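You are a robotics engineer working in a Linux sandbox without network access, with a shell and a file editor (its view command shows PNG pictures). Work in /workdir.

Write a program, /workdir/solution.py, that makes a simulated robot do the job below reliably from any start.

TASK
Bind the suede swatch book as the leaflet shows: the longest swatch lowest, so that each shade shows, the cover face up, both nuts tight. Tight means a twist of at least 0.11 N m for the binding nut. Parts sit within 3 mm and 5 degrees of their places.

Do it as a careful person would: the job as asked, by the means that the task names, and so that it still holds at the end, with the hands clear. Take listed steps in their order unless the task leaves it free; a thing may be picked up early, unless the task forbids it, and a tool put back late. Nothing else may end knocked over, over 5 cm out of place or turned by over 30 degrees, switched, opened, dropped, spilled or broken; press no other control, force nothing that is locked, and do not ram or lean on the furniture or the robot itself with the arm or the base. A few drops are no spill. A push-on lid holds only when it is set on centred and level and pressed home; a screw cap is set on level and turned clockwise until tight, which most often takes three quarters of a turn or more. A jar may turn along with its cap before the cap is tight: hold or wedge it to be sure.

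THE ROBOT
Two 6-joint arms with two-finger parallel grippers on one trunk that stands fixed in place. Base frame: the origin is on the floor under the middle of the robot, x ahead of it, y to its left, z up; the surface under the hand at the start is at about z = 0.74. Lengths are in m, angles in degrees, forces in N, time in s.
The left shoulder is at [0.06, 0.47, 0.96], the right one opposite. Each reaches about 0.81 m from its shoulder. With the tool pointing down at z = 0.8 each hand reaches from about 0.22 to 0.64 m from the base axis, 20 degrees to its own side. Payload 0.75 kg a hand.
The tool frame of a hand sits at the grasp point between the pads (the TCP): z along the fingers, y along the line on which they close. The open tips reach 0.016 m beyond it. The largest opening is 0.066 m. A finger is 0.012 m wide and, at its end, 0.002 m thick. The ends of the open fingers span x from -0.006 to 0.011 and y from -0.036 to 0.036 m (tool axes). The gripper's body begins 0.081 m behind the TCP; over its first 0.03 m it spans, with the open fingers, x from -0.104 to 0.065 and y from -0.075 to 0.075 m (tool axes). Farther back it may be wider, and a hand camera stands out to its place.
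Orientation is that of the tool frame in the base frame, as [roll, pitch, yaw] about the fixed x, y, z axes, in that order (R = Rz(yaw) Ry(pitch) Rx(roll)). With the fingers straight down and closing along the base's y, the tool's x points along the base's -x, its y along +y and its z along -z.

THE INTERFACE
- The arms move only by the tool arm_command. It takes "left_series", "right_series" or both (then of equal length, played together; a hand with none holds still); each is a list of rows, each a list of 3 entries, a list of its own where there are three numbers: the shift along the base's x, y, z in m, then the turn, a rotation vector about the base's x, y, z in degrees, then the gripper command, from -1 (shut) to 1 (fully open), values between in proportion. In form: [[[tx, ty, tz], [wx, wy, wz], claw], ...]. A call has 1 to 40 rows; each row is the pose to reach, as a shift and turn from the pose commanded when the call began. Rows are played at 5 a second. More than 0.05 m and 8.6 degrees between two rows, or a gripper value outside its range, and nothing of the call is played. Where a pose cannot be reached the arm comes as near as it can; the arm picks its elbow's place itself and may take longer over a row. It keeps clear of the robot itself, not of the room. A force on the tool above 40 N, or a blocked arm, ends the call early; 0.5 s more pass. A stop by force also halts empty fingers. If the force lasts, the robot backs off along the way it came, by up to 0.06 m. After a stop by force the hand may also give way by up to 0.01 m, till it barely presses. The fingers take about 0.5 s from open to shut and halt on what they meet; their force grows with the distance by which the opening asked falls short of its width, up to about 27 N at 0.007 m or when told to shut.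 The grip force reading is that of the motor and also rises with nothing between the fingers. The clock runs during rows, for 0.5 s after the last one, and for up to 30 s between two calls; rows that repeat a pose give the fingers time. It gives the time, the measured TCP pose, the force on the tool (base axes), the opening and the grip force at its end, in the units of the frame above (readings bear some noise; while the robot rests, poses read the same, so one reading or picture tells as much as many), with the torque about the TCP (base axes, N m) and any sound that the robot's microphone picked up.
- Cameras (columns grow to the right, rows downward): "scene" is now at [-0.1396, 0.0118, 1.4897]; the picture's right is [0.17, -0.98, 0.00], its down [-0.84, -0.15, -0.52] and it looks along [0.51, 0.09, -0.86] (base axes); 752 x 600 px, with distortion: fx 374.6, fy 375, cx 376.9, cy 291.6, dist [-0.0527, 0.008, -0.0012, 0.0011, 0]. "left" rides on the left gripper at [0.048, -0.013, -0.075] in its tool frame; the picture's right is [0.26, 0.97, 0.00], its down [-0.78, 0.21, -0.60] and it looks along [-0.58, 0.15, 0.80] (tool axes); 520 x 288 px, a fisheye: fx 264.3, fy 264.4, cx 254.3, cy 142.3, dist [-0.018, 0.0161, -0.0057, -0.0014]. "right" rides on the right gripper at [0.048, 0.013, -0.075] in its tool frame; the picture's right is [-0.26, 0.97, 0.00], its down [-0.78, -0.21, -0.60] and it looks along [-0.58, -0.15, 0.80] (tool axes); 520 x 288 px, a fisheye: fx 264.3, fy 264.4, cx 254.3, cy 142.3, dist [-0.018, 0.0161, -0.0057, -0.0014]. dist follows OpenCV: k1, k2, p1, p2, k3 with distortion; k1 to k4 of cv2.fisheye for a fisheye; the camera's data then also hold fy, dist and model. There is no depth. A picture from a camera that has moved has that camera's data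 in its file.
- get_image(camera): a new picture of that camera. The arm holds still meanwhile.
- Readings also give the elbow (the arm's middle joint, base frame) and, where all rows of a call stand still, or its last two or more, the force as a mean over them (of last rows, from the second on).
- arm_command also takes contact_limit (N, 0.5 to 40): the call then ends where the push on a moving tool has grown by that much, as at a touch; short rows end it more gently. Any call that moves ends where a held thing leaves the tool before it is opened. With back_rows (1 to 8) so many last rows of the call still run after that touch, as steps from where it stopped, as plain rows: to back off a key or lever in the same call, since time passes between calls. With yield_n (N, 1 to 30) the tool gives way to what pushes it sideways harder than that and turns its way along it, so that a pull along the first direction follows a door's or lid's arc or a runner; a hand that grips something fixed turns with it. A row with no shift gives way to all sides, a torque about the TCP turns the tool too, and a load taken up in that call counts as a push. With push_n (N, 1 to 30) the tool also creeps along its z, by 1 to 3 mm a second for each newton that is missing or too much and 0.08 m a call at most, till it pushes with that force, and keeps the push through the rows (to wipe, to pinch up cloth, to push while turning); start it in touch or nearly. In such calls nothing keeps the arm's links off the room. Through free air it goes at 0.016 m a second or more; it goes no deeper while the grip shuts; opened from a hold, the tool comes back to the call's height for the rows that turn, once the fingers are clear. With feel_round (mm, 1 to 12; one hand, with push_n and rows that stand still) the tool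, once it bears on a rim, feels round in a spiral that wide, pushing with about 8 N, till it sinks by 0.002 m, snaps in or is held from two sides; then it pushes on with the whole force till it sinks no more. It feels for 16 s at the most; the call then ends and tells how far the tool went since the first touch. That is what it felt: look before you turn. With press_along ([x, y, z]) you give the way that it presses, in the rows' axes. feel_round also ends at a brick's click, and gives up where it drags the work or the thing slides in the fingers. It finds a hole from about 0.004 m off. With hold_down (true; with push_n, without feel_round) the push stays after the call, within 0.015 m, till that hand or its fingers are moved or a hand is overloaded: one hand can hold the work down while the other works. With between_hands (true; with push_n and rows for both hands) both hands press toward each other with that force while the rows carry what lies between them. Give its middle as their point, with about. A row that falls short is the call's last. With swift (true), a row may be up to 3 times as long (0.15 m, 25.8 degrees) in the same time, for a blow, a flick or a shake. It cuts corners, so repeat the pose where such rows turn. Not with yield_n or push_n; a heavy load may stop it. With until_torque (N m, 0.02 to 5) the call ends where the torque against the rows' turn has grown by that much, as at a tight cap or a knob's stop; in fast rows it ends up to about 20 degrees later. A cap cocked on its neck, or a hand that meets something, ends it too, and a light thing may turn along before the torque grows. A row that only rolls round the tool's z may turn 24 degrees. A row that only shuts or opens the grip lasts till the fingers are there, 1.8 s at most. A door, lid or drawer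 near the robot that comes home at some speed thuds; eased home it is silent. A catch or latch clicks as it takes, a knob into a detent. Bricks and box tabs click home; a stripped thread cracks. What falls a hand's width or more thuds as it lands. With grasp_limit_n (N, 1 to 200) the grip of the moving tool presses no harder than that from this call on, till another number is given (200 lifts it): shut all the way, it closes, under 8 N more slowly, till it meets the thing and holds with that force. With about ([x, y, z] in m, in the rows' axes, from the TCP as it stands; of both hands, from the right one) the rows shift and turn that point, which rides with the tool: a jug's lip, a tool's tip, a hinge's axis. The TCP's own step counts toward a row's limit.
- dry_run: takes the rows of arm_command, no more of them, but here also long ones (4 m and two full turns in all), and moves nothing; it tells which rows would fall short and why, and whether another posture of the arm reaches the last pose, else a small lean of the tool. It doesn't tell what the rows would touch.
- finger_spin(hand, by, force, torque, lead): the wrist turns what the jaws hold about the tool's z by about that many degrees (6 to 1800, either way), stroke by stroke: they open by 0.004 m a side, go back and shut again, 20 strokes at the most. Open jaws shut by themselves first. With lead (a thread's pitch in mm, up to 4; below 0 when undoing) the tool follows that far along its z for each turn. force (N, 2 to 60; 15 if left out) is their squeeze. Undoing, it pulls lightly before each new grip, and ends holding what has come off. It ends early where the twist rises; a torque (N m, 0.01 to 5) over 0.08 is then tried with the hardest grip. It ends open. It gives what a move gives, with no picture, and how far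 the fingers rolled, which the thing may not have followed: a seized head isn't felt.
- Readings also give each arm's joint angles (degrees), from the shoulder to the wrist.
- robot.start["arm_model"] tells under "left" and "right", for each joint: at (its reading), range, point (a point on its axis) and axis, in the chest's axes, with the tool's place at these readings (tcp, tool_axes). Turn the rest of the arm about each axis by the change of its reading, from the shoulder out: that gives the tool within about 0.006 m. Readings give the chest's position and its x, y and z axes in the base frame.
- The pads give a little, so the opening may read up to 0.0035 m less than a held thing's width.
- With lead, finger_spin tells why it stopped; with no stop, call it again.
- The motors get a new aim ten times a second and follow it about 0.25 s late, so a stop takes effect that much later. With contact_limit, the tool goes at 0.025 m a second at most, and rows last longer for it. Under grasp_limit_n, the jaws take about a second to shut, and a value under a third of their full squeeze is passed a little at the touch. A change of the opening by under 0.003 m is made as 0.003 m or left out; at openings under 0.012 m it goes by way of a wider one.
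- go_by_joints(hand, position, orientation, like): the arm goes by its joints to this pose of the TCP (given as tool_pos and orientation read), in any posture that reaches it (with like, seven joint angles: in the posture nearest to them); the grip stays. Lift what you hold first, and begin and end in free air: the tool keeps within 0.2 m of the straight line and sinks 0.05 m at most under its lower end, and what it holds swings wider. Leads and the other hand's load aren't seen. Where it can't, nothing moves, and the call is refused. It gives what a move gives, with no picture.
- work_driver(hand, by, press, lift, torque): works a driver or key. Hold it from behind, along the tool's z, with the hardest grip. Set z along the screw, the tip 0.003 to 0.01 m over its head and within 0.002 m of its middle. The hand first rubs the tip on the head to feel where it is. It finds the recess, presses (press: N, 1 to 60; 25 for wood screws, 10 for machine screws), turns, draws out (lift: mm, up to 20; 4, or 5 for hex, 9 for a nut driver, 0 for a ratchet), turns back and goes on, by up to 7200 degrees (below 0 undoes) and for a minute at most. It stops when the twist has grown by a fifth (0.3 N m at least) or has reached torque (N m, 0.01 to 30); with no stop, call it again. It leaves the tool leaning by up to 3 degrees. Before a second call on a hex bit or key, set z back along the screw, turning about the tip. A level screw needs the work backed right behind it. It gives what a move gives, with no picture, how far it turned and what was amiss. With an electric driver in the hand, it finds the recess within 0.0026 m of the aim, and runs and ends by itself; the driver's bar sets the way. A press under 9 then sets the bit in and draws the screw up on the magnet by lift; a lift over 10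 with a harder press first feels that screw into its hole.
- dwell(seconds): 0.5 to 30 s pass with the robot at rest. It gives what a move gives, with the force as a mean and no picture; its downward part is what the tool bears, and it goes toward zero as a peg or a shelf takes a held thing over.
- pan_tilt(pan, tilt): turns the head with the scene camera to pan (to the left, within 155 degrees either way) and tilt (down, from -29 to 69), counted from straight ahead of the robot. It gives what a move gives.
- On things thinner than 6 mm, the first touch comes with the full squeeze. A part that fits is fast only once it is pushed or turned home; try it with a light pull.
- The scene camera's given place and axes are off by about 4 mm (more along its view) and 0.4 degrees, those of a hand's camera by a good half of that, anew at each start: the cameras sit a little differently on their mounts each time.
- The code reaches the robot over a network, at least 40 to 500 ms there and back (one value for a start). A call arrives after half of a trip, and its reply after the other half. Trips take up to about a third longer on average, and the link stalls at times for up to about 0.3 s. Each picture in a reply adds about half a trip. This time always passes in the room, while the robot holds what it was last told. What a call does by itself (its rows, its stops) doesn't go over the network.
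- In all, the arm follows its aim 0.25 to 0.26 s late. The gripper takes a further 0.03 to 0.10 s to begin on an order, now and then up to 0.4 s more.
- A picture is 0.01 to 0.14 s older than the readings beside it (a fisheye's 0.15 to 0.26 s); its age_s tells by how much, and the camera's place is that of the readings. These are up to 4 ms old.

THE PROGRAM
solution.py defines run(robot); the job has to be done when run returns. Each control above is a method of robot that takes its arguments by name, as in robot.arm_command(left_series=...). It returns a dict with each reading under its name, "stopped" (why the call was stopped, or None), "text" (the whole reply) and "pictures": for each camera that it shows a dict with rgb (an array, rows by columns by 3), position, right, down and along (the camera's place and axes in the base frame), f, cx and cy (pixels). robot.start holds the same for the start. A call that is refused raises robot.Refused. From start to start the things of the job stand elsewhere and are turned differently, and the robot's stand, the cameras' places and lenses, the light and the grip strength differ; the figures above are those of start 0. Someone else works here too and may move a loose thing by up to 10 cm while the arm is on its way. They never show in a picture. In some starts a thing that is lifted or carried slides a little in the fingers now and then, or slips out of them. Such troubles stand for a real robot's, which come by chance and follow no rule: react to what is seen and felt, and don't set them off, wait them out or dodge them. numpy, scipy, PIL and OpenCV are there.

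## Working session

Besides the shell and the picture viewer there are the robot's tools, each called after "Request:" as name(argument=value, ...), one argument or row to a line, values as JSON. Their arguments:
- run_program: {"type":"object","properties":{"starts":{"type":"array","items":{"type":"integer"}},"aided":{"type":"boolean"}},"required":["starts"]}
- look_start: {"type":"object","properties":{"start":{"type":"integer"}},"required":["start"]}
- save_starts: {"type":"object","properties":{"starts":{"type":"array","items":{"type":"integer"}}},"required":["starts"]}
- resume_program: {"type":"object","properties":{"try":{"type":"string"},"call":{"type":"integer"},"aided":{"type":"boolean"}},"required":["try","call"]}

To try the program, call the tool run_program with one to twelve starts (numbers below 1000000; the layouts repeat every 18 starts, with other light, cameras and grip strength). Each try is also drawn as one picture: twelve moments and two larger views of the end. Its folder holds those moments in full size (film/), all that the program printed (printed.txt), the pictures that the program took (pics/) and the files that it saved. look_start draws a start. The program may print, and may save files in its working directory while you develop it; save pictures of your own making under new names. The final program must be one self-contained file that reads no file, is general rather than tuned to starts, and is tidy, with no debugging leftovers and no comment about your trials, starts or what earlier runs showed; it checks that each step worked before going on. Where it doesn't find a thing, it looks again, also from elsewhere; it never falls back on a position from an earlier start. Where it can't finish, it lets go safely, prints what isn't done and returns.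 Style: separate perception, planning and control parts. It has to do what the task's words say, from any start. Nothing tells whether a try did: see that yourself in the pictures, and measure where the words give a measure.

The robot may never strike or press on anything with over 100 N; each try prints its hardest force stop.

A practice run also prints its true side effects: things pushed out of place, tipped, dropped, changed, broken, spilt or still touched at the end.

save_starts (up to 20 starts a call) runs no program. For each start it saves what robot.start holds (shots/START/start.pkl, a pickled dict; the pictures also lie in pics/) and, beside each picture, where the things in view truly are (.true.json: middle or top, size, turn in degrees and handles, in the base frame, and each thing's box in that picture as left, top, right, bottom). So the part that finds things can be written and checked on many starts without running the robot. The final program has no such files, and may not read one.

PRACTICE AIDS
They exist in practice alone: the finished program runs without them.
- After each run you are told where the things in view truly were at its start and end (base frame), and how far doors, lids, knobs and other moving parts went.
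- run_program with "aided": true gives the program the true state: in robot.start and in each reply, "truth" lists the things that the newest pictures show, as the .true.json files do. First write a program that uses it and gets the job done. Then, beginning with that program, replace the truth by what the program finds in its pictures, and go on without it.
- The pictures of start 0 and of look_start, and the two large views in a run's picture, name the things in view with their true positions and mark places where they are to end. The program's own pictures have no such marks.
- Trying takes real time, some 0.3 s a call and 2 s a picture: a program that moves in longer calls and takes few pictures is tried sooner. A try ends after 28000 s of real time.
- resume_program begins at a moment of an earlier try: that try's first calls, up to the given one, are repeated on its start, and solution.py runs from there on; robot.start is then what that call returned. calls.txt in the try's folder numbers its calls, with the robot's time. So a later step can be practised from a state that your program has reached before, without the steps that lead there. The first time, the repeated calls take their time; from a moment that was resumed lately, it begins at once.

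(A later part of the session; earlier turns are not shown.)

Request:
run_program(
  starts=[210,211,212,213,214,215,217,219],
  aided=true,
)

```text
start 210: the program ran to its end; ended at 617 s after 276 calls; force stops 0; side effects: sb nut0 on the floor; sb nut1 on the floor; picture: runs/062_start210/film.png
truly, at the start (base frame, m): back board middle [0.435, 0.159, 0.763], turned 83.0 degrees; brown swatch middle [0.47, -0.135, 0.758], turned -85.0 degrees; red swatch middle [0.38, 0.402, 0.758], turned -100.0 degrees; orange swatch middle [0.32, -0.147, 0.758], turned -85.0 degrees; beige swatch middle [0.528, 0.377, 0.758], turned -100.0 degrees; green swatch middle [0.306, 0.415, 0.758], turned -100.0 degrees; blue swatch middle [0.545, -0.128, 0.758], turned -85.0 degrees; grey swatch middle [0.454, 0.39, 0.758], turned -100.0 degrees; front cover middle [0.395, -0.141, 0.758], turned -85.0 degrees; binding plate middle [0.534, 0.15, 0.757], turned -99.0 degrees; binding nut middle [0.416, 0.004, 0.746], turned 70.0 degrees; binding nut middle [0.615, -0.169, 0.746], turned -82.0 degrees; plate rest middle [0.534, 0.15, 0.747], turned -99.0 degrees; swatch rack middle [0.417, 0.396, 0.748], turned -100.0 degrees; swatch book leaflet middle [0.671, 0.117, 0.885], turned -93.0 degrees; swatch rack middle [0.433, -0.138, 0.748], turned -85.0 degrees
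truly, at the end (base frame, m): back board middle [0.435, 0.159, 0.763], turned 83.0 degrees; brown swatch middle [0.47, -0.135, 0.758], turned -85.0 degrees; red swatch middle [0.38, 0.402, 0.758], turned -100.0 degrees; orange swatch middle [0.32, -0.147, 0.758], turned -85.0 degrees; beige swatch middle [0.528, 0.377, 0.758], turned -100.0 degrees; green swatch middle [0.306, 0.415, 0.758], turned -100.0 degrees; blue swatch middle [0.545, -0.128, 0.758], turned -85.0 degrees; grey swatch middle [0.454, 0.39, 0.758], turned -100.0 degrees; front cover middle [0.395, -0.141, 0.758], turned -85.0 degrees; binding plate middle [0.534, 0.15, 0.757], turned -99.0 degrees; brass letter middle [0.392, 0.552, 0.763], turned -90.0 degrees; brass type middle [0.392, 0.604, 0.763], turned -90.0 degrees; swatch rack middle [0.417, 0.396, 0.748], turned -100.0 degrees; knurled nut middle [0.448, 0.552, 0.754], turned 90.0 degrees; brass type middle [0.392, 0.656, 0.763], turned -90.0 degrees; brass type middle [0.448, 0.604, 0.763], turned -90.0 degrees
drop at [355.0  -5.0] lean 42
  stock [array([420.0,   2.0]), array([352.0,  86.0])]
   examine ('up', array([417.9,   4.9,   0.0])) [([416, 4, 746], 0, 70.0), ([348, 87, 746], 0, 163.0)]
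   examine ('up', array([349.6,  87.1,  -0.0])) [([416, 4, 746], 0, 70.0), ([348, 87, 746], 0, 163.0)]
drop at [295.0  -5.0] lean -1
  stock [array([298.0, -12.0]), array([420.0,   2.0])]
   examine ('head', array([298.0,  -9.7,  -0.0])) []
  SETBACK the left arm did not finish its move: stopped in row 8 (left hand): the held thing left the tool; the commanded pose is now the measured one
  stock [array([352.0,  64.0]), array([420.0,   2.0])]
   examine ('side', array([353.5,  65.6,  43.2])) [([416, 4, 746], 0, 70.0), ([351, 65, 749], 89, 135.0)]
  SETBACK the left arm did not finish its move: stopped in row 9 (left hand): the held thing left the tool; the commanded pose is now the measured one
  stock [array([420.0,   2.0]), array([326.0,  12.0])]
   examine ('up', array([417.9,   4.9,   0.0])) [([416, 4, 746], 0, 70.0), ([322, 13, 746], 0, -24.0)]
   examine ('up', array([324.3,  13.4,   0.0])) [([416, 4, 746], 0, 70.0), ([322, 13, 746], 0, -24.0)]
drop at [295.0 160.0] lean 23
  stock [array([416.0,   2.0]), array([542.0, 126.0])]
   examine ('up', array([417.9,   4.7,  -0.0])) [([416, 4, 746], 0, 70.0)]
   examine None [([416, 4, 746], 0, 70.0)]
drop at [280.0 250.0] lean 44
  stock [array([542.0, 126.0])]
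  SETBACK nut missing
  stock [array([542.0, 126.0])]
  SETBACK nut missing
  stock [array([542.0, 128.0])]
  SETBACK nut missing

start 211: the program ran to its end; ended at 2418 s after 1113 calls; force stops 0; side effects: none; picture: runs/062_start211/film.png
truly, at the start (base frame, m): back board middle [0.436, 0.211, 0.763], turned -84.0 degrees; brown swatch middle [0.509, -0.018, 0.758], turned -89.0 degrees; red swatch middle [0.444, 0.413, 0.758], turned -73.0 degrees; orange swatch middle [0.359, -0.022, 0.758], turned -89.0 degrees; beige swatch middle [0.588, 0.456, 0.758], turned -73.0 degrees; green swatch middle [0.373, 0.392, 0.758], turned -73.0 degrees; blue swatch middle [0.584, -0.016, 0.758], turned -89.0 degrees; grey swatch middle [0.516, 0.435, 0.758], turned -73.0 degrees; front cover middle [0.434, -0.02, 0.758], turned -89.0 degrees; binding plate middle [0.604, 0.168, 0.757], turned -93.0 degrees; binding nut middle [0.372, 0.202, 0.746], turned -25.0 degrees; binding nut middle [0.512, 0.222, 0.746], turned -66.0 degrees; swatch rack middle [0.48, 0.424, 0.748], turned -73.0 degrees; swatch rack middle [0.471, -0.019, 0.748], turned -89.0 degrees; brass letter middle [0.442, 0.602, 0.763], turned -90.0 degrees; plate rest middle [0.604, 0.168, 0.747], turned -93.0 degrees
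truly, at the end (base frame, m): 
513, 298, 746], 0, -23.0), ([510, 114, 746], 180, 67.0)]
   examine ('side', array([505.9, 120.9, -86.1])) [([513, 298, 746], 0, -23.0), ([514, 118, 749], 89, 179.0)]
  SETBACK a fallen nut does not stand up
drop setback the nut is askew in the hand
  stock [array([506.0, 300.0]), array([498.0, 114.0])]
   examine ('up', array([504.5, 298.3,  -0.0])) [([513, 298, 746], 0, -23.0), ([509, 114, 746], 180, 157.0)]
   examine ('head', array([500.4, 114.2,  -0.0])) [([513, 298, 746], 0, -23.0), ([509, 114, 746], 180, 157.0)]
   examine ('side', array([504.0, 121.0, -87.7])) [([513, 298, 746], 0, -23.0), ([513, 119, 749], 89, 0.0)]
   examine ('head', array([502.0, 115.5,  -0.0])) [([513, 298, 746], 0, -23.0), ([510, 115, 746], 180, -113.0)]
   examine ('side', array([503.7, 122.5, -84.9])) [([513, 298, 746], 0, -23.0), ([512, 120, 749], 89, -1.0)]
   examine ('head', array([506.3, 118.4,  -0.0])) []
   examine ('side', array([507.8, 121.8, -89.7])) [([513, 298, 746], 0, -23.0), ([516, 119, 749], 89, -5.0)]
  SETBACK a fallen nut does not stand up
  stock [array([506.0, 300.0]), array([502.0, 128.0])]
   examine ('up', array([504.5, 298.3,  -0.0])) []
   examine ('head', array([503.4, 129.0,  -0.0])) []
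   examine ('side', array([504.3, 133.5, -86.5])) [([513, 298, 746], 0, -23.0), ([513, 131, 749], 89, -179.0)]
   examine ('head', array([506.8, 120.3,   0.0])) [([513, 298, 746], 0, -23.0), ([515, 120, 746], 180, -23.0)]
   examine ('side', array([503.4, 120.4, -86.1])) [([513, 298, 746], 0, -23.0), ([512, 118, 749], 89, -179.0)]
   examine ('head', array([499.2, 114.8,  -0.0])) [([513, 298, 746], 0, -23.0), ([508, 115, 746], 180, 66.0)]
   examine ('side', array([504.9, 122.8, -84.7])) [([513, 298, 746], 0, -23.0), ([513, 120, 749], 89, 178.0)]
  SETBACK a fallen nut does not stand up
  stock [array([506.0, 300.0]), array([496.0, 126.0])]
   examine ('up', array([504.6, 298.3,   0.0])) []
   examine ('head', array([498.7, 127.4,  -0.0])) []
   examine ('side', array([504.7, 133.0, -83.5])) [([513, 298, 746], 0, -23.0), ([513, 130, 749], 89, 1.0)]
   examine ('head', array([504.5, 117.6,  -0.0])) []
   examine ('side', array([503.6, 117.9, -87.2])) [([513, 298, 746], 0, -23.0), ([512, 115, 749], 89, 0.0)]
   examine ('head', array([503.6, 112.4,  -0.0])) [([513, 298, 746], 0, -23.0), ([512, 112, 746], 180, -114.0)]
   examine ('side', array([504.9, 122.8, -86.3])) [([513, 298, 746], 0, -23.0), ([513, 120, 749], 89, -2.0)]
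  SETBACK a fallen nut does not stand up

start 212: the program ran to its end; ended at 522 s after 225 calls; force stops 0; side effects: none; picture: runs/062_start212/film.png
truly, at the start (base frame, m): back board middle [0.366, 0.118, 0.763], turned 132.0 degrees; brown swatch middle [0.476, -0.122, 0.758], turned -85.0 degrees; red swatch middle [0.373, 0.334, 0.758], turned -85.0 degrees; orange swatch middle [0.327, -0.137, 0.758], turned -85.0 degrees; beige swatch middle [0.523, 0.346, 0.758], turned -85.0 degrees; green swatch middle [0.299, 0.327, 0.758], turned -85.0 degrees; blue swatch middle [0.551, -0.115, 0.758], turned -85.0 degrees; grey swatch middle [0.448, 0.34, 0.758], turned -85.0 degrees; front cover middle [0.401, -0.13, 0.758], turned -85.0 degrees; binding plate middle [0.539, 0.101, 0.757], turned -90.0 degrees; binding nut middle [0.443, 0.23, 0.746], turned 105.0 degrees; binding nut middle [0.47, 0.048, 0.746], turned 177.0 degrees; swatch rack middle [0.439, -0.126, 0.748], turned -85.0 degrees; swatch rack middle [0.411, 0.337, 0.748], turned -85.0 degrees; plate rest middle [0.539, 0.101, 0.747], turned -90.0 degrees; swatch book leaflet middle [0.674, 0.105, 0.885], turned -89.0 degrees
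truly, at the end (base frame, m): back board middle [0.366, 0.118, 0.763], turned 132.0 degrees; brown swatch middle [0.476, -0.122, 0.758], turned -85.0 degrees; red swatch middle [0.373, 0.336, 0.758], turned -86.0 degrees; orange swatch middle [0.327, -0.137, 0.758], turned -85.0 degrees; beige swatch middle [0.523, 0.346, 0.758], turned -85.0 degrees; green swatch middle [0.299, 0.327, 0.758], turned -85.0 degrees; blue swatch middle [0.551, -0.115, 0.758], turned -85.0 degrees; grey swatch middle [0.448, 0.34, 0.758], turned -85.0 degrees; front cover middle [0.401, -0.13, 0.758], turned -85.0 degrees; binding plate middle [0.539, 0.101, 0.757], turned -90.0 degrees; binding nut middle [0.443, 0.23, 0.746], turned 105.0 degrees; binding nut middle [0.302, 0.082, 0.746], turned 82.0 degrees; brass letter middle [0.392, 0.552, 0.763], turned -90.0 degrees; brass type middle [0.392, 0.604, 0.763], turned -90.0 degrees; knurled nut middle [0.448, 0.552, 0.754], turned 90.0 degrees; swatch rack middle [0.411, 0.337, 0.748], turned -85.0 degrees
drop at [370.0 205.0] lean -19
  stock [array([370.0, 210.0]), array([436.0, 230.0])]
   examine ('side', array([371.2, 210.5,  63.0])) [([443, 230, 746], 0, 105.0), ([379, 210, 749], 89, 152.0)]
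   examine ('up', array([369.2, 203.4,   0.0])) [([443, 230, 746], 0, 105.0), ([377, 203, 746], 0, 53.0)]
   examine ('up', array([434.7, 230.4,  -0.0])) [([443, 230, 746], 0, 105.0), ([377, 203, 746], 0, 53.0)]
drop at [370.0 205.0] lean -8
  stock [array([436.0, 230.0]), array([374.0, 206.0])]
   examine ('up', array([434.8, 230.5,   0.0])) [([443, 230, 746], 0, 105.0), ([380, 204, 746], 0, 134.0)]
   examine ('up', array([372.4, 204.6,  -0.0])) [([443, 230, 746], 0, 105.0), ([380, 204, 746], 0, 134.0)]
drop at [460.0 130.0] lean -32
  stock [array([432.0, 108.0]), array([438.0, 232.0])]
   examine ('up', array([431.4, 107.1,  -0.0])) [([443, 230, 746], 0, 105.0), ([440, 107, 746], 180, 161.0)]
   examine ('up', array([434.7, 230.4,  -0.0])) [([443, 230, 746], 0, 105.0), ([440, 107, 746], 180, 161.0)]
drop at [280.0  85.0] lean 13
  stock [array([312.0,  86.0]), array([436.0, 230.0])]
   examine ('side', array([310.7,  86.5, 179.6])) [([443, 230, 746], 0, 105.0), ([319, 86, 749], 89, 89.0)]
   examine ('up', array([293.7,  82.4,  -0.0])) [([443, 230, 746], 0, 105.0), ([302, 82, 746], 0, 82.0)]
   examine ('up', array([434.6, 230.5,   0.0])) [([443, 230, 746], 0, 105.0), ([302, 82, 746], 0, 82.0)]

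start 213: the program ran to its end; ended at 809 s after 342 calls; force stops 0; side effects: none; picture: runs/062_start213/film.png
truly, at the start (base frame, m): back board middle [0.381, 0.107, 0.763], turned -2.0 degrees; brown swatch middle [0.469, -0.119, 0.758], turned -103.0 degrees; red swatch middle [0.395, 0.368, 0.758], turned -75.0 degrees; orange swatch middle [0.323, -0.084, 0.758], turned -103.0 degrees; beige swatch middle [0.54, 0.407, 0.758], turned -75.0 degrees; green swatch middle [0.323, 0.349, 0.758], turned -75.0 degrees; blue swatch middle [0.542, -0.136, 0.758], turned -103.0 degrees; grey swatch middle [0.468, 0.387, 0.758], turned -75.0 degrees; front cover middle [0.396, -0.101, 0.758], turned -103.0 degrees; binding plate middle [0.542, 0.089, 0.757], turned -98.0 degrees; binding nut middle [0.619, 0.421, 0.746], turned -8.0 degrees; binding nut middle [0.612, -0.188, 0.746], turned -42.0 degrees; swatch rack middle [0.432, -0.11, 0.748], turned -103.0 degrees; plate rest middle [0.542, 0.089, 0.747], turned -98.0 degrees; swatch rack middle [0.431, 0.378, 0.748], turned -75.0 degrees; swatch book leaflet middle [0.668, 0.115, 0.885], turned -91.0 degrees
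truly, at the end (base frame, m): back board middle [0.381, 0.107, 0.763], turned -2.0 degrees; brown swatch middle [0.469, -0.119, 0.758], turned -103.0 degrees; red swatch middle [0.395, 0.368, 0.758], turned -75.0 degrees; orange swatch middle [0.323, -0.084, 0.758], turned -103.0 degrees; beige swatch middle [0.54, 0.407, 0.758], turned -75.0 degrees; green swatch middle [0.323, 0.349, 0.758], turned -75.0 degrees; blue swatch middle [0.542, -0.136, 0.758], turned -103.0 degrees; grey swatch middle [0.468, 0.387, 0.758], turned -75.0 degrees; front cover middle [0.396, -0.101, 0.758], turned -103.0 degrees; binding plate middle [0.542, 0.089, 0.757], turned -98.0 degrees; binding nut middle [0.411, 0.227, 0.746], turned 174.0 degrees; binding nut middle [0.471, 0.243, 0.746], turned 141.0 degrees; brass letter middle [0.392, 0.552, 0.763], turned -90.0 degrees; brass type middle [0.392, 0.604, 0.763], turned -90.0 degrees; knurled nut middle [0.448, 0.552, 0.754], turned 90.0 degrees; brass type middle [0.392, 0.656, 0.763], turned -90.0 degrees
drop at [400.0  10.0] lean 17
  stock [array([614.0, 412.0]), array([388.0,  10.0])]
   examine ('up', array([620.5, 411.7,   0.0])) [([619, 421, 746], 0, -8.0), ([385, 20, 746], 0, 50.0)]
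   examine ('up', array([386.4,  10.2,  -0.0])) [([619, 421, 746], 0, -8.0), ([385, 20, 746], 0, 50.0)]
drop at [460.0 175.0] lean 41
  stock [array([486.0, 172.0]), array([388.0,  10.0])]
   examine ('up', array([484.7, 170.4,  -0.0])) [([483, 180, 746], 0, -36.0), ([385, 20, 746], 0, 50.0)]
   examine ('up', array([386.4,  10.2,  -0.0])) [([483, 180, 746], 0, -36.0), ([385, 20, 746], 0, 50.0)]
drop at [415.0 205.0] lean 8
  stock [array([410.0, 218.0]), array([388.0,  10.0])]
   examine ('head', array([410.0, 217.3,   0.0])) [([408, 227, 746], 180, 97.0), ([385, 20, 746], 0, 50.0)]
  SETBACK the left arm did not finish its move: stopped in row 5 (left hand): the held thing left the tool; the commanded pose is now the measured one
  stock [array([410.0, 218.0]), array([388.0,  10.0])]
   examine ('up', array([409.9, 215.8,   0.0])) [([408, 225, 746], 180, 98.0), ([385, 20, 746], 0, 50.0)]
   examine ('up', array([386.5,  10.3,  -0.0])) [([408, 225, 746], 180, 98.0), ([385, 20, 746], 0, 50.0)]
drop at [475.0 235.0] lean -10
  stock [array([410.0, 216.0]), array([476.0, 218.0])]
   examine ('head', array([410.0, 215.6,   0.0])) [([408, 225, 746], 180, 98.0), ([475, 227, 746], 180, 147.0)]
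   examine ('side', array([412.9, 219.8,  33.1])) [([411, 229, 749], 89, 121.0), ([475, 227, 746], 180, 147.0)]
   examine ('up', array([413.4, 217.7,  -0.0])) [([411, 227, 746], 0, 174.0), ([475, 227, 746], 180, 147.0)]
   examine ('head', array([477.2, 216.5,  -0.0])) [([411, 227, 746], 0, 174.0), ([475, 227, 746], 180, 147.0)]
   examine ('side', array([ 476.9,  208.3, -118.8])) [([411, 227, 746], 0, 174.0), ([474, 216, 749], 89, -29.0)]
   examine ('up', array([472.8, 233.5,   0.0])) [([411, 227, 746], 0, 174.0), ([471, 243, 746], 0, 141.0)]

start 214: the program ran to its end; ended at 550 s after 267 calls; force stops 0; side effects: sb nut0 on the floor; picture: runs/062_start214/film.png
truly, at the start (base frame, m): back board middle [0.376, 0.264, 0.763], turned 97.0 degrees; brown swatch middle [0.472, 0.002, 0.758], turned -93.0 degrees; red swatch middle [0.391, 0.488, 0.758], turned -93.0 degrees; orange swatch middle [0.322, 0.01, 0.758], turned -93.0 degrees; beige swatch middle [0.541, 0.48, 0.758], turned -93.0 degrees; green swatch middle [0.316, 0.492, 0.758], turned -93.0 degrees; blue swatch middle [0.547, -0.002, 0.758], turned -93.0 degrees; grey swatch middle [0.466, 0.484, 0.758], turned -93.0 degrees; front cover middle [0.397, 0.006, 0.758], turned -93.0 degrees; binding plate middle [0.467, 0.264, 0.757], turned -75.0 degrees; binding nut middle [0.439, 0.124, 0.746], turned -140.0 degrees; binding nut middle [0.303, 0.275, 0.746], turned 43.0 degrees; swatch rack middle [0.435, 0.004, 0.748], turned -93.0 degrees; plate rest middle [0.467, 0.264, 0.747], turned -75.0 degrees; swatch rack middle [0.428, 0.486, 0.748], turned -93.0 degrees; swatch book leaflet middle [0.669, 0.195, 0.885], turned -88.0 degrees
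truly, at the end (base frame, m): back board middle [0.376, 0.264, 0.763], turned 97.0 degrees; brown swatch middle [0.472, 0.002, 0.758], turned -93.0 degrees; red swatch middle [0.391, 0.488, 0.758], turned -93.0 degrees; orange swatch middle [0.322, 0.01, 0.758], turned -93.0 degrees; beige swatch middle [0.541, 0.48, 0.758], turned -93.0 degrees; green swatch middle [0.316, 0.492, 0.758], turned -93.0 degrees; blue swatch middle [0.547, -0.002, 0.758], turned -93.0 degrees; grey swatch middle [0.466, 0.484, 0.758], turned -93.0 degrees; front cover middle [0.397, 0.006, 0.758], turned -93.0 degrees; binding plate middle [0.467, 0.264, 0.757], turned -75.0 degrees; binding nut middle [0.256, 0.133, 0.749], turned 157.0 degrees; swatch rack middle [0.428, 0.486, 0.748], turned -93.0 degrees; brass letter middle [0.392, 0.652, 0.763], turned -90.0 degrees; brass type middle [0.392, 0.704, 0.763], turned -90.0 degrees; knurled nut middle [0.448, 0.652, 0.754], turned 90.0 degrees; brass type middle [0.448, 0.704, 0.763], turned -90.0 degrees
drop at [295.0 355.0] lean 48
  stock [array([306.0, 278.0]), array([236.0, 448.0])]
   examine ('up', array([305.1, 275.8,   0.0])) [([303, 275, 746], 0, 43.0)]
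   examine None [([303, 275, 746], 0, 43.0)]
drop setback the nut is not where it was
  stock [array([306.0, 278.0])]
  SETBACK nut missing
  stock [array([306.0, 278.0]), array([238.0, 448.0])]
   examine ('up', array([305.1, 275.8,  -0.0])) [([303, 275, 746], 0, 43.0)]
   examine None [([303, 275, 746], 0, 43.0)]
drop at [550.0 145.0] lean -10
  stock [array([544.0, 184.0])]
  SETBACK nut missing
  stock [array([544.0, 184.0])]
  SETBACK nut missing
  stock [array([544.0, 184.0])]
  SETBACK nut missing
drop at [295.0 160.0] lean -13
  stock [array([258.0, 132.0])]
  SETBACK nut missing
  stock [array([258.0, 132.0])]
  SETBACK nut missing
  stock [array([258.0, 132.0])]
  SETBACK nut missing

start 215: the program ran to its end; ended at 545 s after 221 calls; force stops 0; side effects: none; picture: runs/062_start215/film.png
truly, at the start (base frame, m): back board middle [0.432, 0.119, 0.763], turned 75.0 degrees; brown swatch middle [0.481, -0.157, 0.758], turned -99.0 degrees; red swatch middle [0.391, 0.366, 0.758], turned -92.0 degrees; orange swatch middle [0.333, -0.132, 0.758], turned -99.0 degrees; beige swatch middle [0.541, 0.361, 0.758], turned -92.0 degrees; green swatch middle [0.316, 0.369, 0.758], turned -92.0 degrees; blue swatch middle [0.555, -0.169, 0.758], turned -99.0 degrees; grey swatch middle [0.466, 0.363, 0.758], turned -92.0 degrees; front cover middle [0.407, -0.145, 0.758], turned -99.0 degrees; binding plate middle [0.555, 0.105, 0.757], turned -90.0 degrees; binding nut middle [0.332, 0.189, 0.746], turned -80.0 degrees; binding nut middle [0.296, 0.063, 0.746], turned 123.0 degrees; swatch rack middle [0.444, -0.151, 0.748], turned -99.0 degrees; plate rest middle [0.555, 0.105, 0.747], turned -90.0 degrees; swatch book leaflet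 middle [0.679, 0.12, 0.885], turned -90.0 degrees; swatch rack middle [0.429, 0.365, 0.748], turned -92.0 degrees
truly, at the end (base frame, m): back board middle [0.432, 0.119, 0.763], turned 75.0 degrees; brown swatch middle [0.481, -0.157, 0.758], turned -99.0 degrees; red swatch middle [0.391, 0.366, 0.758], turned -92.0 degrees; orange swatch middle [0.333, -0.132, 0.758], turned -99.0 degrees; beige swatch middle [0.541, 0.361, 0.758], turned -92.0 degrees; green swatch middle [0.316, 0.369, 0.758], turned -92.0 degrees; blue swatch middle [0.555, -0.169, 0.758], turned -99.0 degrees; grey swatch middle [0.466, 0.363, 0.758], turned -92.0 degrees; front cover middle [0.407, -0.145, 0.758], turned -99.0 degrees; binding plate middle [0.555, 0.105, 0.757], turned -90.0 degrees; binding nut middle [0.165, 0.139, 0.052], turned -79.0 degrees; binding nut middle [0.478, 0.229, 0.746], turned -137.0 degrees; brass letter middle [0.392, 0.552, 0.763], turned -90.0 degrees; brass type middle [0.392, 0.604, 0.763], turned -90.0 degrees; brass type middle [0.392, 0.656, 0.763], turned -90.0 degrees; knurled nut middle [0.448, 0.552, 0.754], turned 90.0 degrees
drop at [340.0 -20.0] lean 28
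  stock [array([298.0,  44.0]), array([332.0,  28.0])]
   examine ('up', array([297.9,  43.4,  -0.0])) [([330, 48, 746], 0, -30.0), ([296, 63, 746], 0, 123.0)]
   examine ('up', array([332.2,  28.6,  -0.0])) [([330, 48, 746], 0, -30.0), ([296, 63, 746], 0, 123.0)]
drop setback the nut has moved
  stock [array([378.0,  80.0]), array([298.0,  44.0])]
   examine ('up', array([377.3,  79.8,  -0.0])) [([375, 100, 746], 0, -21.0), ([296, 63, 746], 0, 123.0)]
   examine ('up', array([297.9,  43.4,  -0.0])) [([375, 100, 746], 0, -21.0), ([296, 63, 746], 0, 123.0)]
drop at [340.0 100.0] lean 28
  SETBACK there is no way for the right arm
  SETBACK there is no way for the right arm
  SETBACK there is no way for the right arm
drop at [385.0 190.0] lean 45
  SETBACK there is no way for the right arm
  SETBACK there is no way for the right arm
  SETBACK there is no way for the right arm

start 217: the program ran to its end; ended at 722 s after 336 calls; force stops 0; side effects: none; picture: runs/062_start217/film.png
truly, at the start (base frame, m): back board middle [0.446, 0.062, 0.763], turned 76.0 degrees; brown swatch middle [0.466, -0.187, 0.758], turned -89.0 degrees; red swatch middle [0.379, 0.259, 0.758], turned -95.0 degrees; orange swatch middle [0.316, -0.19, 0.758], turned -89.0 degrees; beige swatch middle [0.528, 0.246, 0.758], turned -95.0 degrees; green swatch middle [0.304, 0.266, 0.758], turned -95.0 degrees; blue swatch middle [0.541, -0.186, 0.758], turned -89.0 degrees; grey swatch middle [0.454, 0.253, 0.758], turned -95.0 degrees; front cover middle [0.391, -0.189, 0.758], turned -89.0 degrees; binding plate middle [0.528, 0.016, 0.757], turned -88.0 degrees; binding nut middle [0.301, -0.067, 0.746], turned -86.0 degrees; binding nut middle [0.327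, 0.046, 0.746], turned -24.0 degrees; swatch rack middle [0.428, -0.188, 0.748], turned -89.0 degrees; swatch rack middle [0.416, 0.256, 0.748], turned -95.0 degrees; plate rest middle [0.528, 0.016, 0.747], turned -88.0 degrees; swatch book leaflet middle [0.67, 0.042, 0.885], turned -93.0 degrees
truly, at the end (base frame, m): back board middle [0.446, 0.062, 0.763], turned 76.0 degrees; brown swatch middle [0.466, -0.187, 0.758], turned -89.0 degrees; red swatch middle [0.38, 0.258, 0.758], turned -95.0 degrees; orange swatch middle [0.316, -0.19, 0.758], turned -89.0 degrees; beige swatch middle [0.529, 0.246, 0.758], turned -95.0 degrees; green swatch middle [0.305, 0.266, 0.758], turned -95.0 degrees; blue swatch middle [0.541, -0.186, 0.758], turned -89.0 degrees; grey swatch middle [0.454, 0.253, 0.758], turned -95.0 degrees; front cover middle [0.391, -0.189, 0.758], turned -89.0 degrees; binding plate middle [0.533, 0.027, 0.757], turned -78.0 degrees; binding nut middle [0.328, 0.068, 0.749], turned 161.0 degrees; binding nut middle [0.355, 0.068, 0.746], turned -38.0 degrees; brass letter middle [0.392, 0.452, 0.763], turned -90.0 degrees; brass type middle [0.392, 0.504, 0.763], turned -90.0 degrees; brass type middle [0.392, 0.556, 0.763], turned -90.0 degrees; brass type middle [0.392, 0.608, 0.763], turned -90.0 degrees
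drop at [355.0 100.0] lean -20
  stock [array([286.0,  54.0]), array([304.0, -70.0])]
   examine ('head', array([286.0,  54.9,   0.0])) []
   examine ('side', array([ 285.1,   54.2, -156.1])) [([301, -67, 746], 0, -86.0), ([281, 53, 749], 89, -64.0)]
   examine None [([301, -67, 746], 0, -86.0), ([345, 58, 749], 89, 132.0)]
   examine ('up', array([302.5, -66.8,   0.0])) [([301, -67, 746], 0, -86.0), ([345, 58, 749], 89, 132.0)]
drop setback the nut is not where it was
  stock [array([348.0,  58.0]), array([304.0, -70.0])]
   examine ('side', array([ 348.4,   60.0, -138.1])) [([301, -67, 746], 0, -86.0), ([345, 58, 749], 89, 132.0)]
   examine ('up', array([357.1,  68.9,   0.0])) [([301, -67, 746], 0, -86.0), ([355, 68, 746], 0, -38.0)]
   examine ('up', array([302.6, -66.7,   0.0])) [([301, -67, 746], 0, -86.0), ([355, 68, 746], 0, -38.0)]
drop at [295.0  40.0] lean -24
  stock [array([334.0,  68.0])]
  SETBACK nut missing
  stock [array([538.0,  -4.0]), array([360.0,  66.0])]
   examine ('side', array([ 513.3,  -10.2, -168.8])) [([328, 68, 749], 89, 161.0), ([355, 68, 746], 0, -38.0)]
  SETBACK the fingers do not get down beside the nut
  stock [array([550.0,   2.0]), array([360.0,  68.0])]
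   examine None [([328, 68, 749], 89, 161.0), ([355, 68, 746], 0, -38.0)]
   examine ('up', array([357.0,  68.9,  -0.0])) [([328, 68, 749], 89, 161.0), ([355, 68, 746], 0, -38.0)]
drop setback the nut is not where it was
  stock [array([550.0,   2.0]), array([360.0,  68.0])]
   examine None [([328, 68, 749], 89, 161.0), ([355, 68, 746], 0, -38.0)]
   examine ('up', array([357.0,  68.9,   0.0])) [([328, 68, 749], 89, 161.0), ([355, 68, 746], 0, -38.0)]

start 219: the program ran to its end; ended at 496 s after 231 calls; force stops 0; side effects: sb nut1 on the floor; picture: runs/062_start219/film.png
truly, at the start (base frame, m): back board middle [0.382, 0.05, 0.763], turned -90.0 degrees; brown swatch middle [0.477, -0.129, 0.758], turned -85.0 degrees; red swatch middle [0.393, 0.288, 0.758], turned -92.0 degrees; orange swatch middle [0.327, -0.143, 0.758], turned -85.0 degrees; beige swatch middle [0.543, 0.284, 0.758], turned -92.0 degrees; green swatch middle [0.318, 0.29, 0.758], turned -92.0 degrees; blue swatch middle [0.552, -0.122, 0.758], turned -85.0 degrees; grey swatch middle [0.468, 0.286, 0.758], turned -92.0 degrees; front cover middle [0.402, -0.136, 0.758], turned -85.0 degrees; binding plate middle [0.52, 0.091, 0.757], turned -103.0 degrees; binding nut middle [0.396, 0.402, 0.746], turned 162.0 degrees; binding nut middle [0.29, 0.12, 0.746], turned -153.0 degrees; swatch rack middle [0.44, -0.133, 0.748], turned -85.0 degrees; swatch rack middle [0.43, 0.287, 0.748], turned -92.0 degrees; plate rest middle [0.52, 0.091, 0.747], turned -103.0 degrees; swatch book leaflet middle [0.672, 0.062, 0.885], turned -91.0 degrees
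truly, at the end (base frame, m): back board middle [0.382, 0.05, 0.763], turned -90.0 degrees; brown swatch middle [0.477, -0.129, 0.758], turned -85.0 degrees; red swatch middle [0.393, 0.288, 0.758], turned -92.0 degrees; orange swatch middle [0.327, -0.143, 0.758], turned -85.0 degrees; beige swatch middle [0.543, 0.284, 0.758], turned -92.0 degrees; green swatch middle [0.318, 0.29, 0.758], turned -92.0 degrees; blue swatch middle [0.552, -0.122, 0.758], turned -85.0 degrees; grey swatch middle [0.468, 0.286, 0.758], turned -92.0 degrees; front cover middle [0.402, -0.136, 0.758], turned -85.0 degrees; binding plate middle [0.52, 0.091, 0.757], turned -103.0 degrees; binding nut middle [0.306, 0.062, 0.746], turned 155.0 degrees; brass letter middle [0.392, 0.502, 0.763], turned -90.0 degrees; brass type middle [0.392, 0.554, 0.763], turned -90.0 degrees; brass type middle [0.392, 0.606, 0.763], turned -90.0 degrees; knurled nut middle [0.448, 0.502, 0.754], turned 90.0 degrees; brass type middle [0.448, 0.554, 0.763], turned -90.0 degrees
drop at [295.0  10.0] lean 15
  stock [array([522.0,  70.0]), array([398.0, 400.0])]
   examine None [([396, 402, 746], 0, 162.0)]
   examine ('up', array([397.9, 402.7,   0.0])) [([396, 402, 746], 0, 162.0)]
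drop setback the nut is not where it was
  stock [array([396.0, 398.0]), array([522.0,  70.0])]
   examine ('up', array([398.1, 402.6,   0.0])) [([396, 402, 746], 0, 162.0)]
   examine None [([396, 402, 746], 0, 162.0)]
drop at [310.0  85.0] lean 17
  stock [array([524.0,  68.0]), array([348.0, -30.0])]
   examine None [([340, -29, 746], 0, -72.0)]
   examine ('up', array([342.0, -28.9,  -0.0])) [([340, -29, 746], 0, -72.0)]
drop at [310.0  25.0] lean -5
  stock [array([310.0,  62.0])]
  SETBACK nut missing
  stock [array([310.0,  62.0])]
  SETBACK nut missing
  stock [array([310.0,  62.0])]
  SETBACK nut missing
```

```bash
cd /workdir; grep -n "def best_way" -B1 -A40 src/h_plan.py; sed -n 1,88p src/h_plan.py; tail -30 runs/062_start215/trace.txt
```

```text
359-
360:def best_way(bench, arm, end):
361-    """Joints along a way through free air to the given tool pose, or None."""
362-    points, best, least = hand_points(arm), None, np.inf
363-    for winding, pull_in, rise in lattice_of([0, -1, 1], [0, 0.06, 0.13, -0.06], [0.01, 0.06, 0.14]):
364-        tools = way_between(arm, arm.tool, end, winding, pull_in, rise)
365-        joints = arm.calibration.joints(tools)
366-        if np.abs(np.diff(joints, axis=0)).max() > 0.6 or arm.kin.margin(joints[3:]).min() < 0.02:
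367-            continue
368-        room = np.minimum(clearance(bench.tall_blocks() + bench.book_blocks()[:1], apply(tools, points)),
369-                          ROBOT.clearance(apply(tools, EXTREMES)).min(-1))
370-        wanted = np.minimum(0.025, min(room[0], room[-1]) + 0.04 * np.sin(np.linspace(0, np.pi, len(room))))
371-        cost = over(wanted - room, 0, 0.004).max() + 8 * abs(pull_in) + 8 * rise + over(-joints[:, 4].min(), -0.5, 0.2)
372-        if arm.held:
373-            cost += 3 * np.mean(~bench.on_table(tools[:, :3, 3]))
374-        if cost < least:
375-            best, least = joints, cost
376-    return best


# ======================================================================================
# Planning: what stands on the bench, and the room that a hand takes
# ======================================================================================

TIP = np.array([0.0047, 0, 0.0165])      # midway between the fingertips, in the tool's frame
CARRY_Z = MAT_Z + POST_HEIGHT + 0.03     # fingertips and loads travel at least this high
HOPELESS = 60.0                          # a plan that costs more isn't tried
STROKE = np.radians(310)                 # how far the wrist rolls at one go
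SPARE = 0.016                            # the jaws open this much wider than what they take


class Block:
    """A box between two corners in a frame; lean shears it along x as it rises."""

    def __init__(self, frame, low, high, lean=0.0):
        self.frame, self.low, self.high, self.lean = frame, np.array(low), np.array(high), lean

    def clearance(self, points):
        local = apply(inverse(self.frame), points)
        local[..., 0] -= self.lean * local[..., 2]
        return np.maximum(self.low - local, local - self.high).max(-1)

    def footprint(self):
        return apply(self.frame, lattice_of(*zip(self.low, self.high)))[:, :2]


ROBOT = Block(np.eye(4), (-1, -1, 0), (0.21, 1, 0.84))       # the arms keep their hands out of this


def flat_block(part, frame):
    return Block(frame, (part.head, -part.width / 2, -part.thick), (part.tail, part.width / 2, 0))


def flat_points(part):
    return lattice_of(np.linspace(part.head, part.tail, 13), np.linspace(-0.5, 0.5, 3) * part.width, [-part.thick])


def stand_under(part, frame):
    """The base and the two rails on which a part is laid out."""
    middle = levelled(frame @ shift(part.middle), MAT_Z)
    length, width, rail, gauge = (0.17, 0.04, 0.0055, 0.0135) if part is PLATE else (0.09, 0.075, 0.01, 0.028)
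    rails = [Block(middle, (x - rail / 2, -width / 2, 0), (x + rail / 2, width / 2, part.rest - MAT_Z))
             for x in (-gauge, gauge)]
    return [Block(middle, (-length / 2, -width / 2, 0), (length / 2, width / 2, 0.006))] + rails


def finger_points(opening):
    rows = []
    for side in (-1, 1):
        near, far, outer, back = finger_corners(opening, side)
        edges = np.vstack([np.linspace(near, far, 3), np.linspace(near, outer, 6), np.linspace(far, back, 6)])
        rows += [edges, edges + [0, side * 0.002, 0]]
    return np.vstack(rows)


BODY = np.vstack([lattice_of(np.linspace(-0.035, 0.035, 4), np.linspace(-0.075, 0.075, 8), [-0.075]),
                  lattice_of([-0.035, 0.035], [-0.075, 0.075], [-0.13]),
                  lattice_of(np.linspace(-0.11, -0.05, 4), [-0.025, 0, 0.025], [-0.081]),
                  lattice_of([-0.11, 0.065], [-0.025, 0.025], [-0.135, -0.072]),
                  lattice_of([-0.04, 0.04], [-0.04, 0.04], [-0.2])])
EXTREMES = np.array([[0, -0.035, 0.016], [0, 0.035, 0.016], [-0.11, 0, -0.072], [0.065, 0, -0.072],
                     [0, -0.08, -0.075], [0, 0.08, -0.075]])


def hand_points(arm):
    """Points all over the hand and the flat part that it may hold, in the tool's frame."""
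    load = [apply(arm.held[1], flat_points(arm.held[0]))] if arm.held and arm.held[0] in PILE else []
    return np.vstack([BODY, finger_points(arm.width)] + load)


def forearm_frame(arm, tool):
    """A frame at the elbow, with z toward the wrist."""
    _, axes, points = arm.kin.chain(arm.calibration.joints(tool) + arm.calibration.values[:6])
    along = (points[3] - points[2]) / arm.kin.fore
    return arm.calibration.stand @ pose(np.stack([np.cross(axes[2], along), axes[2], along], 1), points[2])


def arm_blocks(arm, tool):
    """Boxes round an arm from the elbow on, with its fingers shut."""
    return [Block(tool, (-0.02, -0.025, -0.08), (0.02, 0.025, 0.0)),
            Block(tool, (-0.11, -0.025, -0.135), (0.065, 0.025, -0.072)),
            Block(tool, (-0.035, -0.075, -0.135), (0.035, 0.075, -0.075)),
            Block(tool, (-0.04, -0.04, -arm.kin.hand - 0.03), (0.04, 0.04, -0.135)),
            Block(forearm_frame(arm, tool), (-0.035, -0.035, 0), (0.035, 0.035, arm.kin.fore))]


  survey v46 nuts 0.10
  SETBACK there is no way for the right arm
take left t=395 stretch 0.346
  find_nut v47  [ 0.1  0.0 -0.0 -0.0 -0.0  0.0] 0.75 0.71 nan nan nan nan
  find_nut v48  [-0.2  0.0 -0.1 -0.0 -0.0 -0.0] 0.79 0.74 nan nan nan nan
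    glide z8.8 [ 0.1  0.1  0.5  0.2 -0.3 -0.2] F [-0.5  2.0  2.4]
    glide z3.8 [ 0.1  0.1 -0.4  0.2 -0.3  0.1] F [-1.2  2.9  2.2]
    glide z-0.2 [ 0.0  0.2 -0.2  0.3 -0.3  0.1] F [-1.8  2.2  2.5]
  find_nut v49  [ 0.3  0.4 -0.1 -0.0 -0.0 -0.0] 0.87 0.72 nan nan nan nan
  survey v50 back 0.78 nuts 0.10 brown 0.69 red 0.68 orange 0.69 beige 0.81 green 0.86 blue 0.82 grey 0.80 front 0.78 binding 0.94
  survey v51 nuts 0.10
  survey v52 nuts 0.10
  survey v53 nuts 0.10
  survey v54 nuts 0.10
  survey v55 nuts 0.10
  SETBACK there is no way for the right arm
  survey v56 back 0.77 nuts 0.10 brown 0.70 red 0.66 orange 0.67 beige 0.80 green 0.85 blue 0.80 grey 0.78 front 0.79 binding 0.92
  survey v57 nuts 0.10
  survey v58 nuts 0.10
  survey v59 nuts 0.10
  survey v60 nuts 0.10
  survey v61 nuts 0.10
  SETBACK there is no way for the right arm
  survey v62 back 0.78 nuts 0.10 brown 0.69 red 0.68 orange 0.71 beige 0.83 green 0.83 blue 0.82 grey 0.76 front 0.77 binding 0.90
  survey v63 nuts 0.10
  survey v64 nuts 0.10
  survey v65 nuts 0.10
  survey v66 nuts 0.10
  survey v67 nuts 0.10
  SETBACK there is no way for the right arm
```

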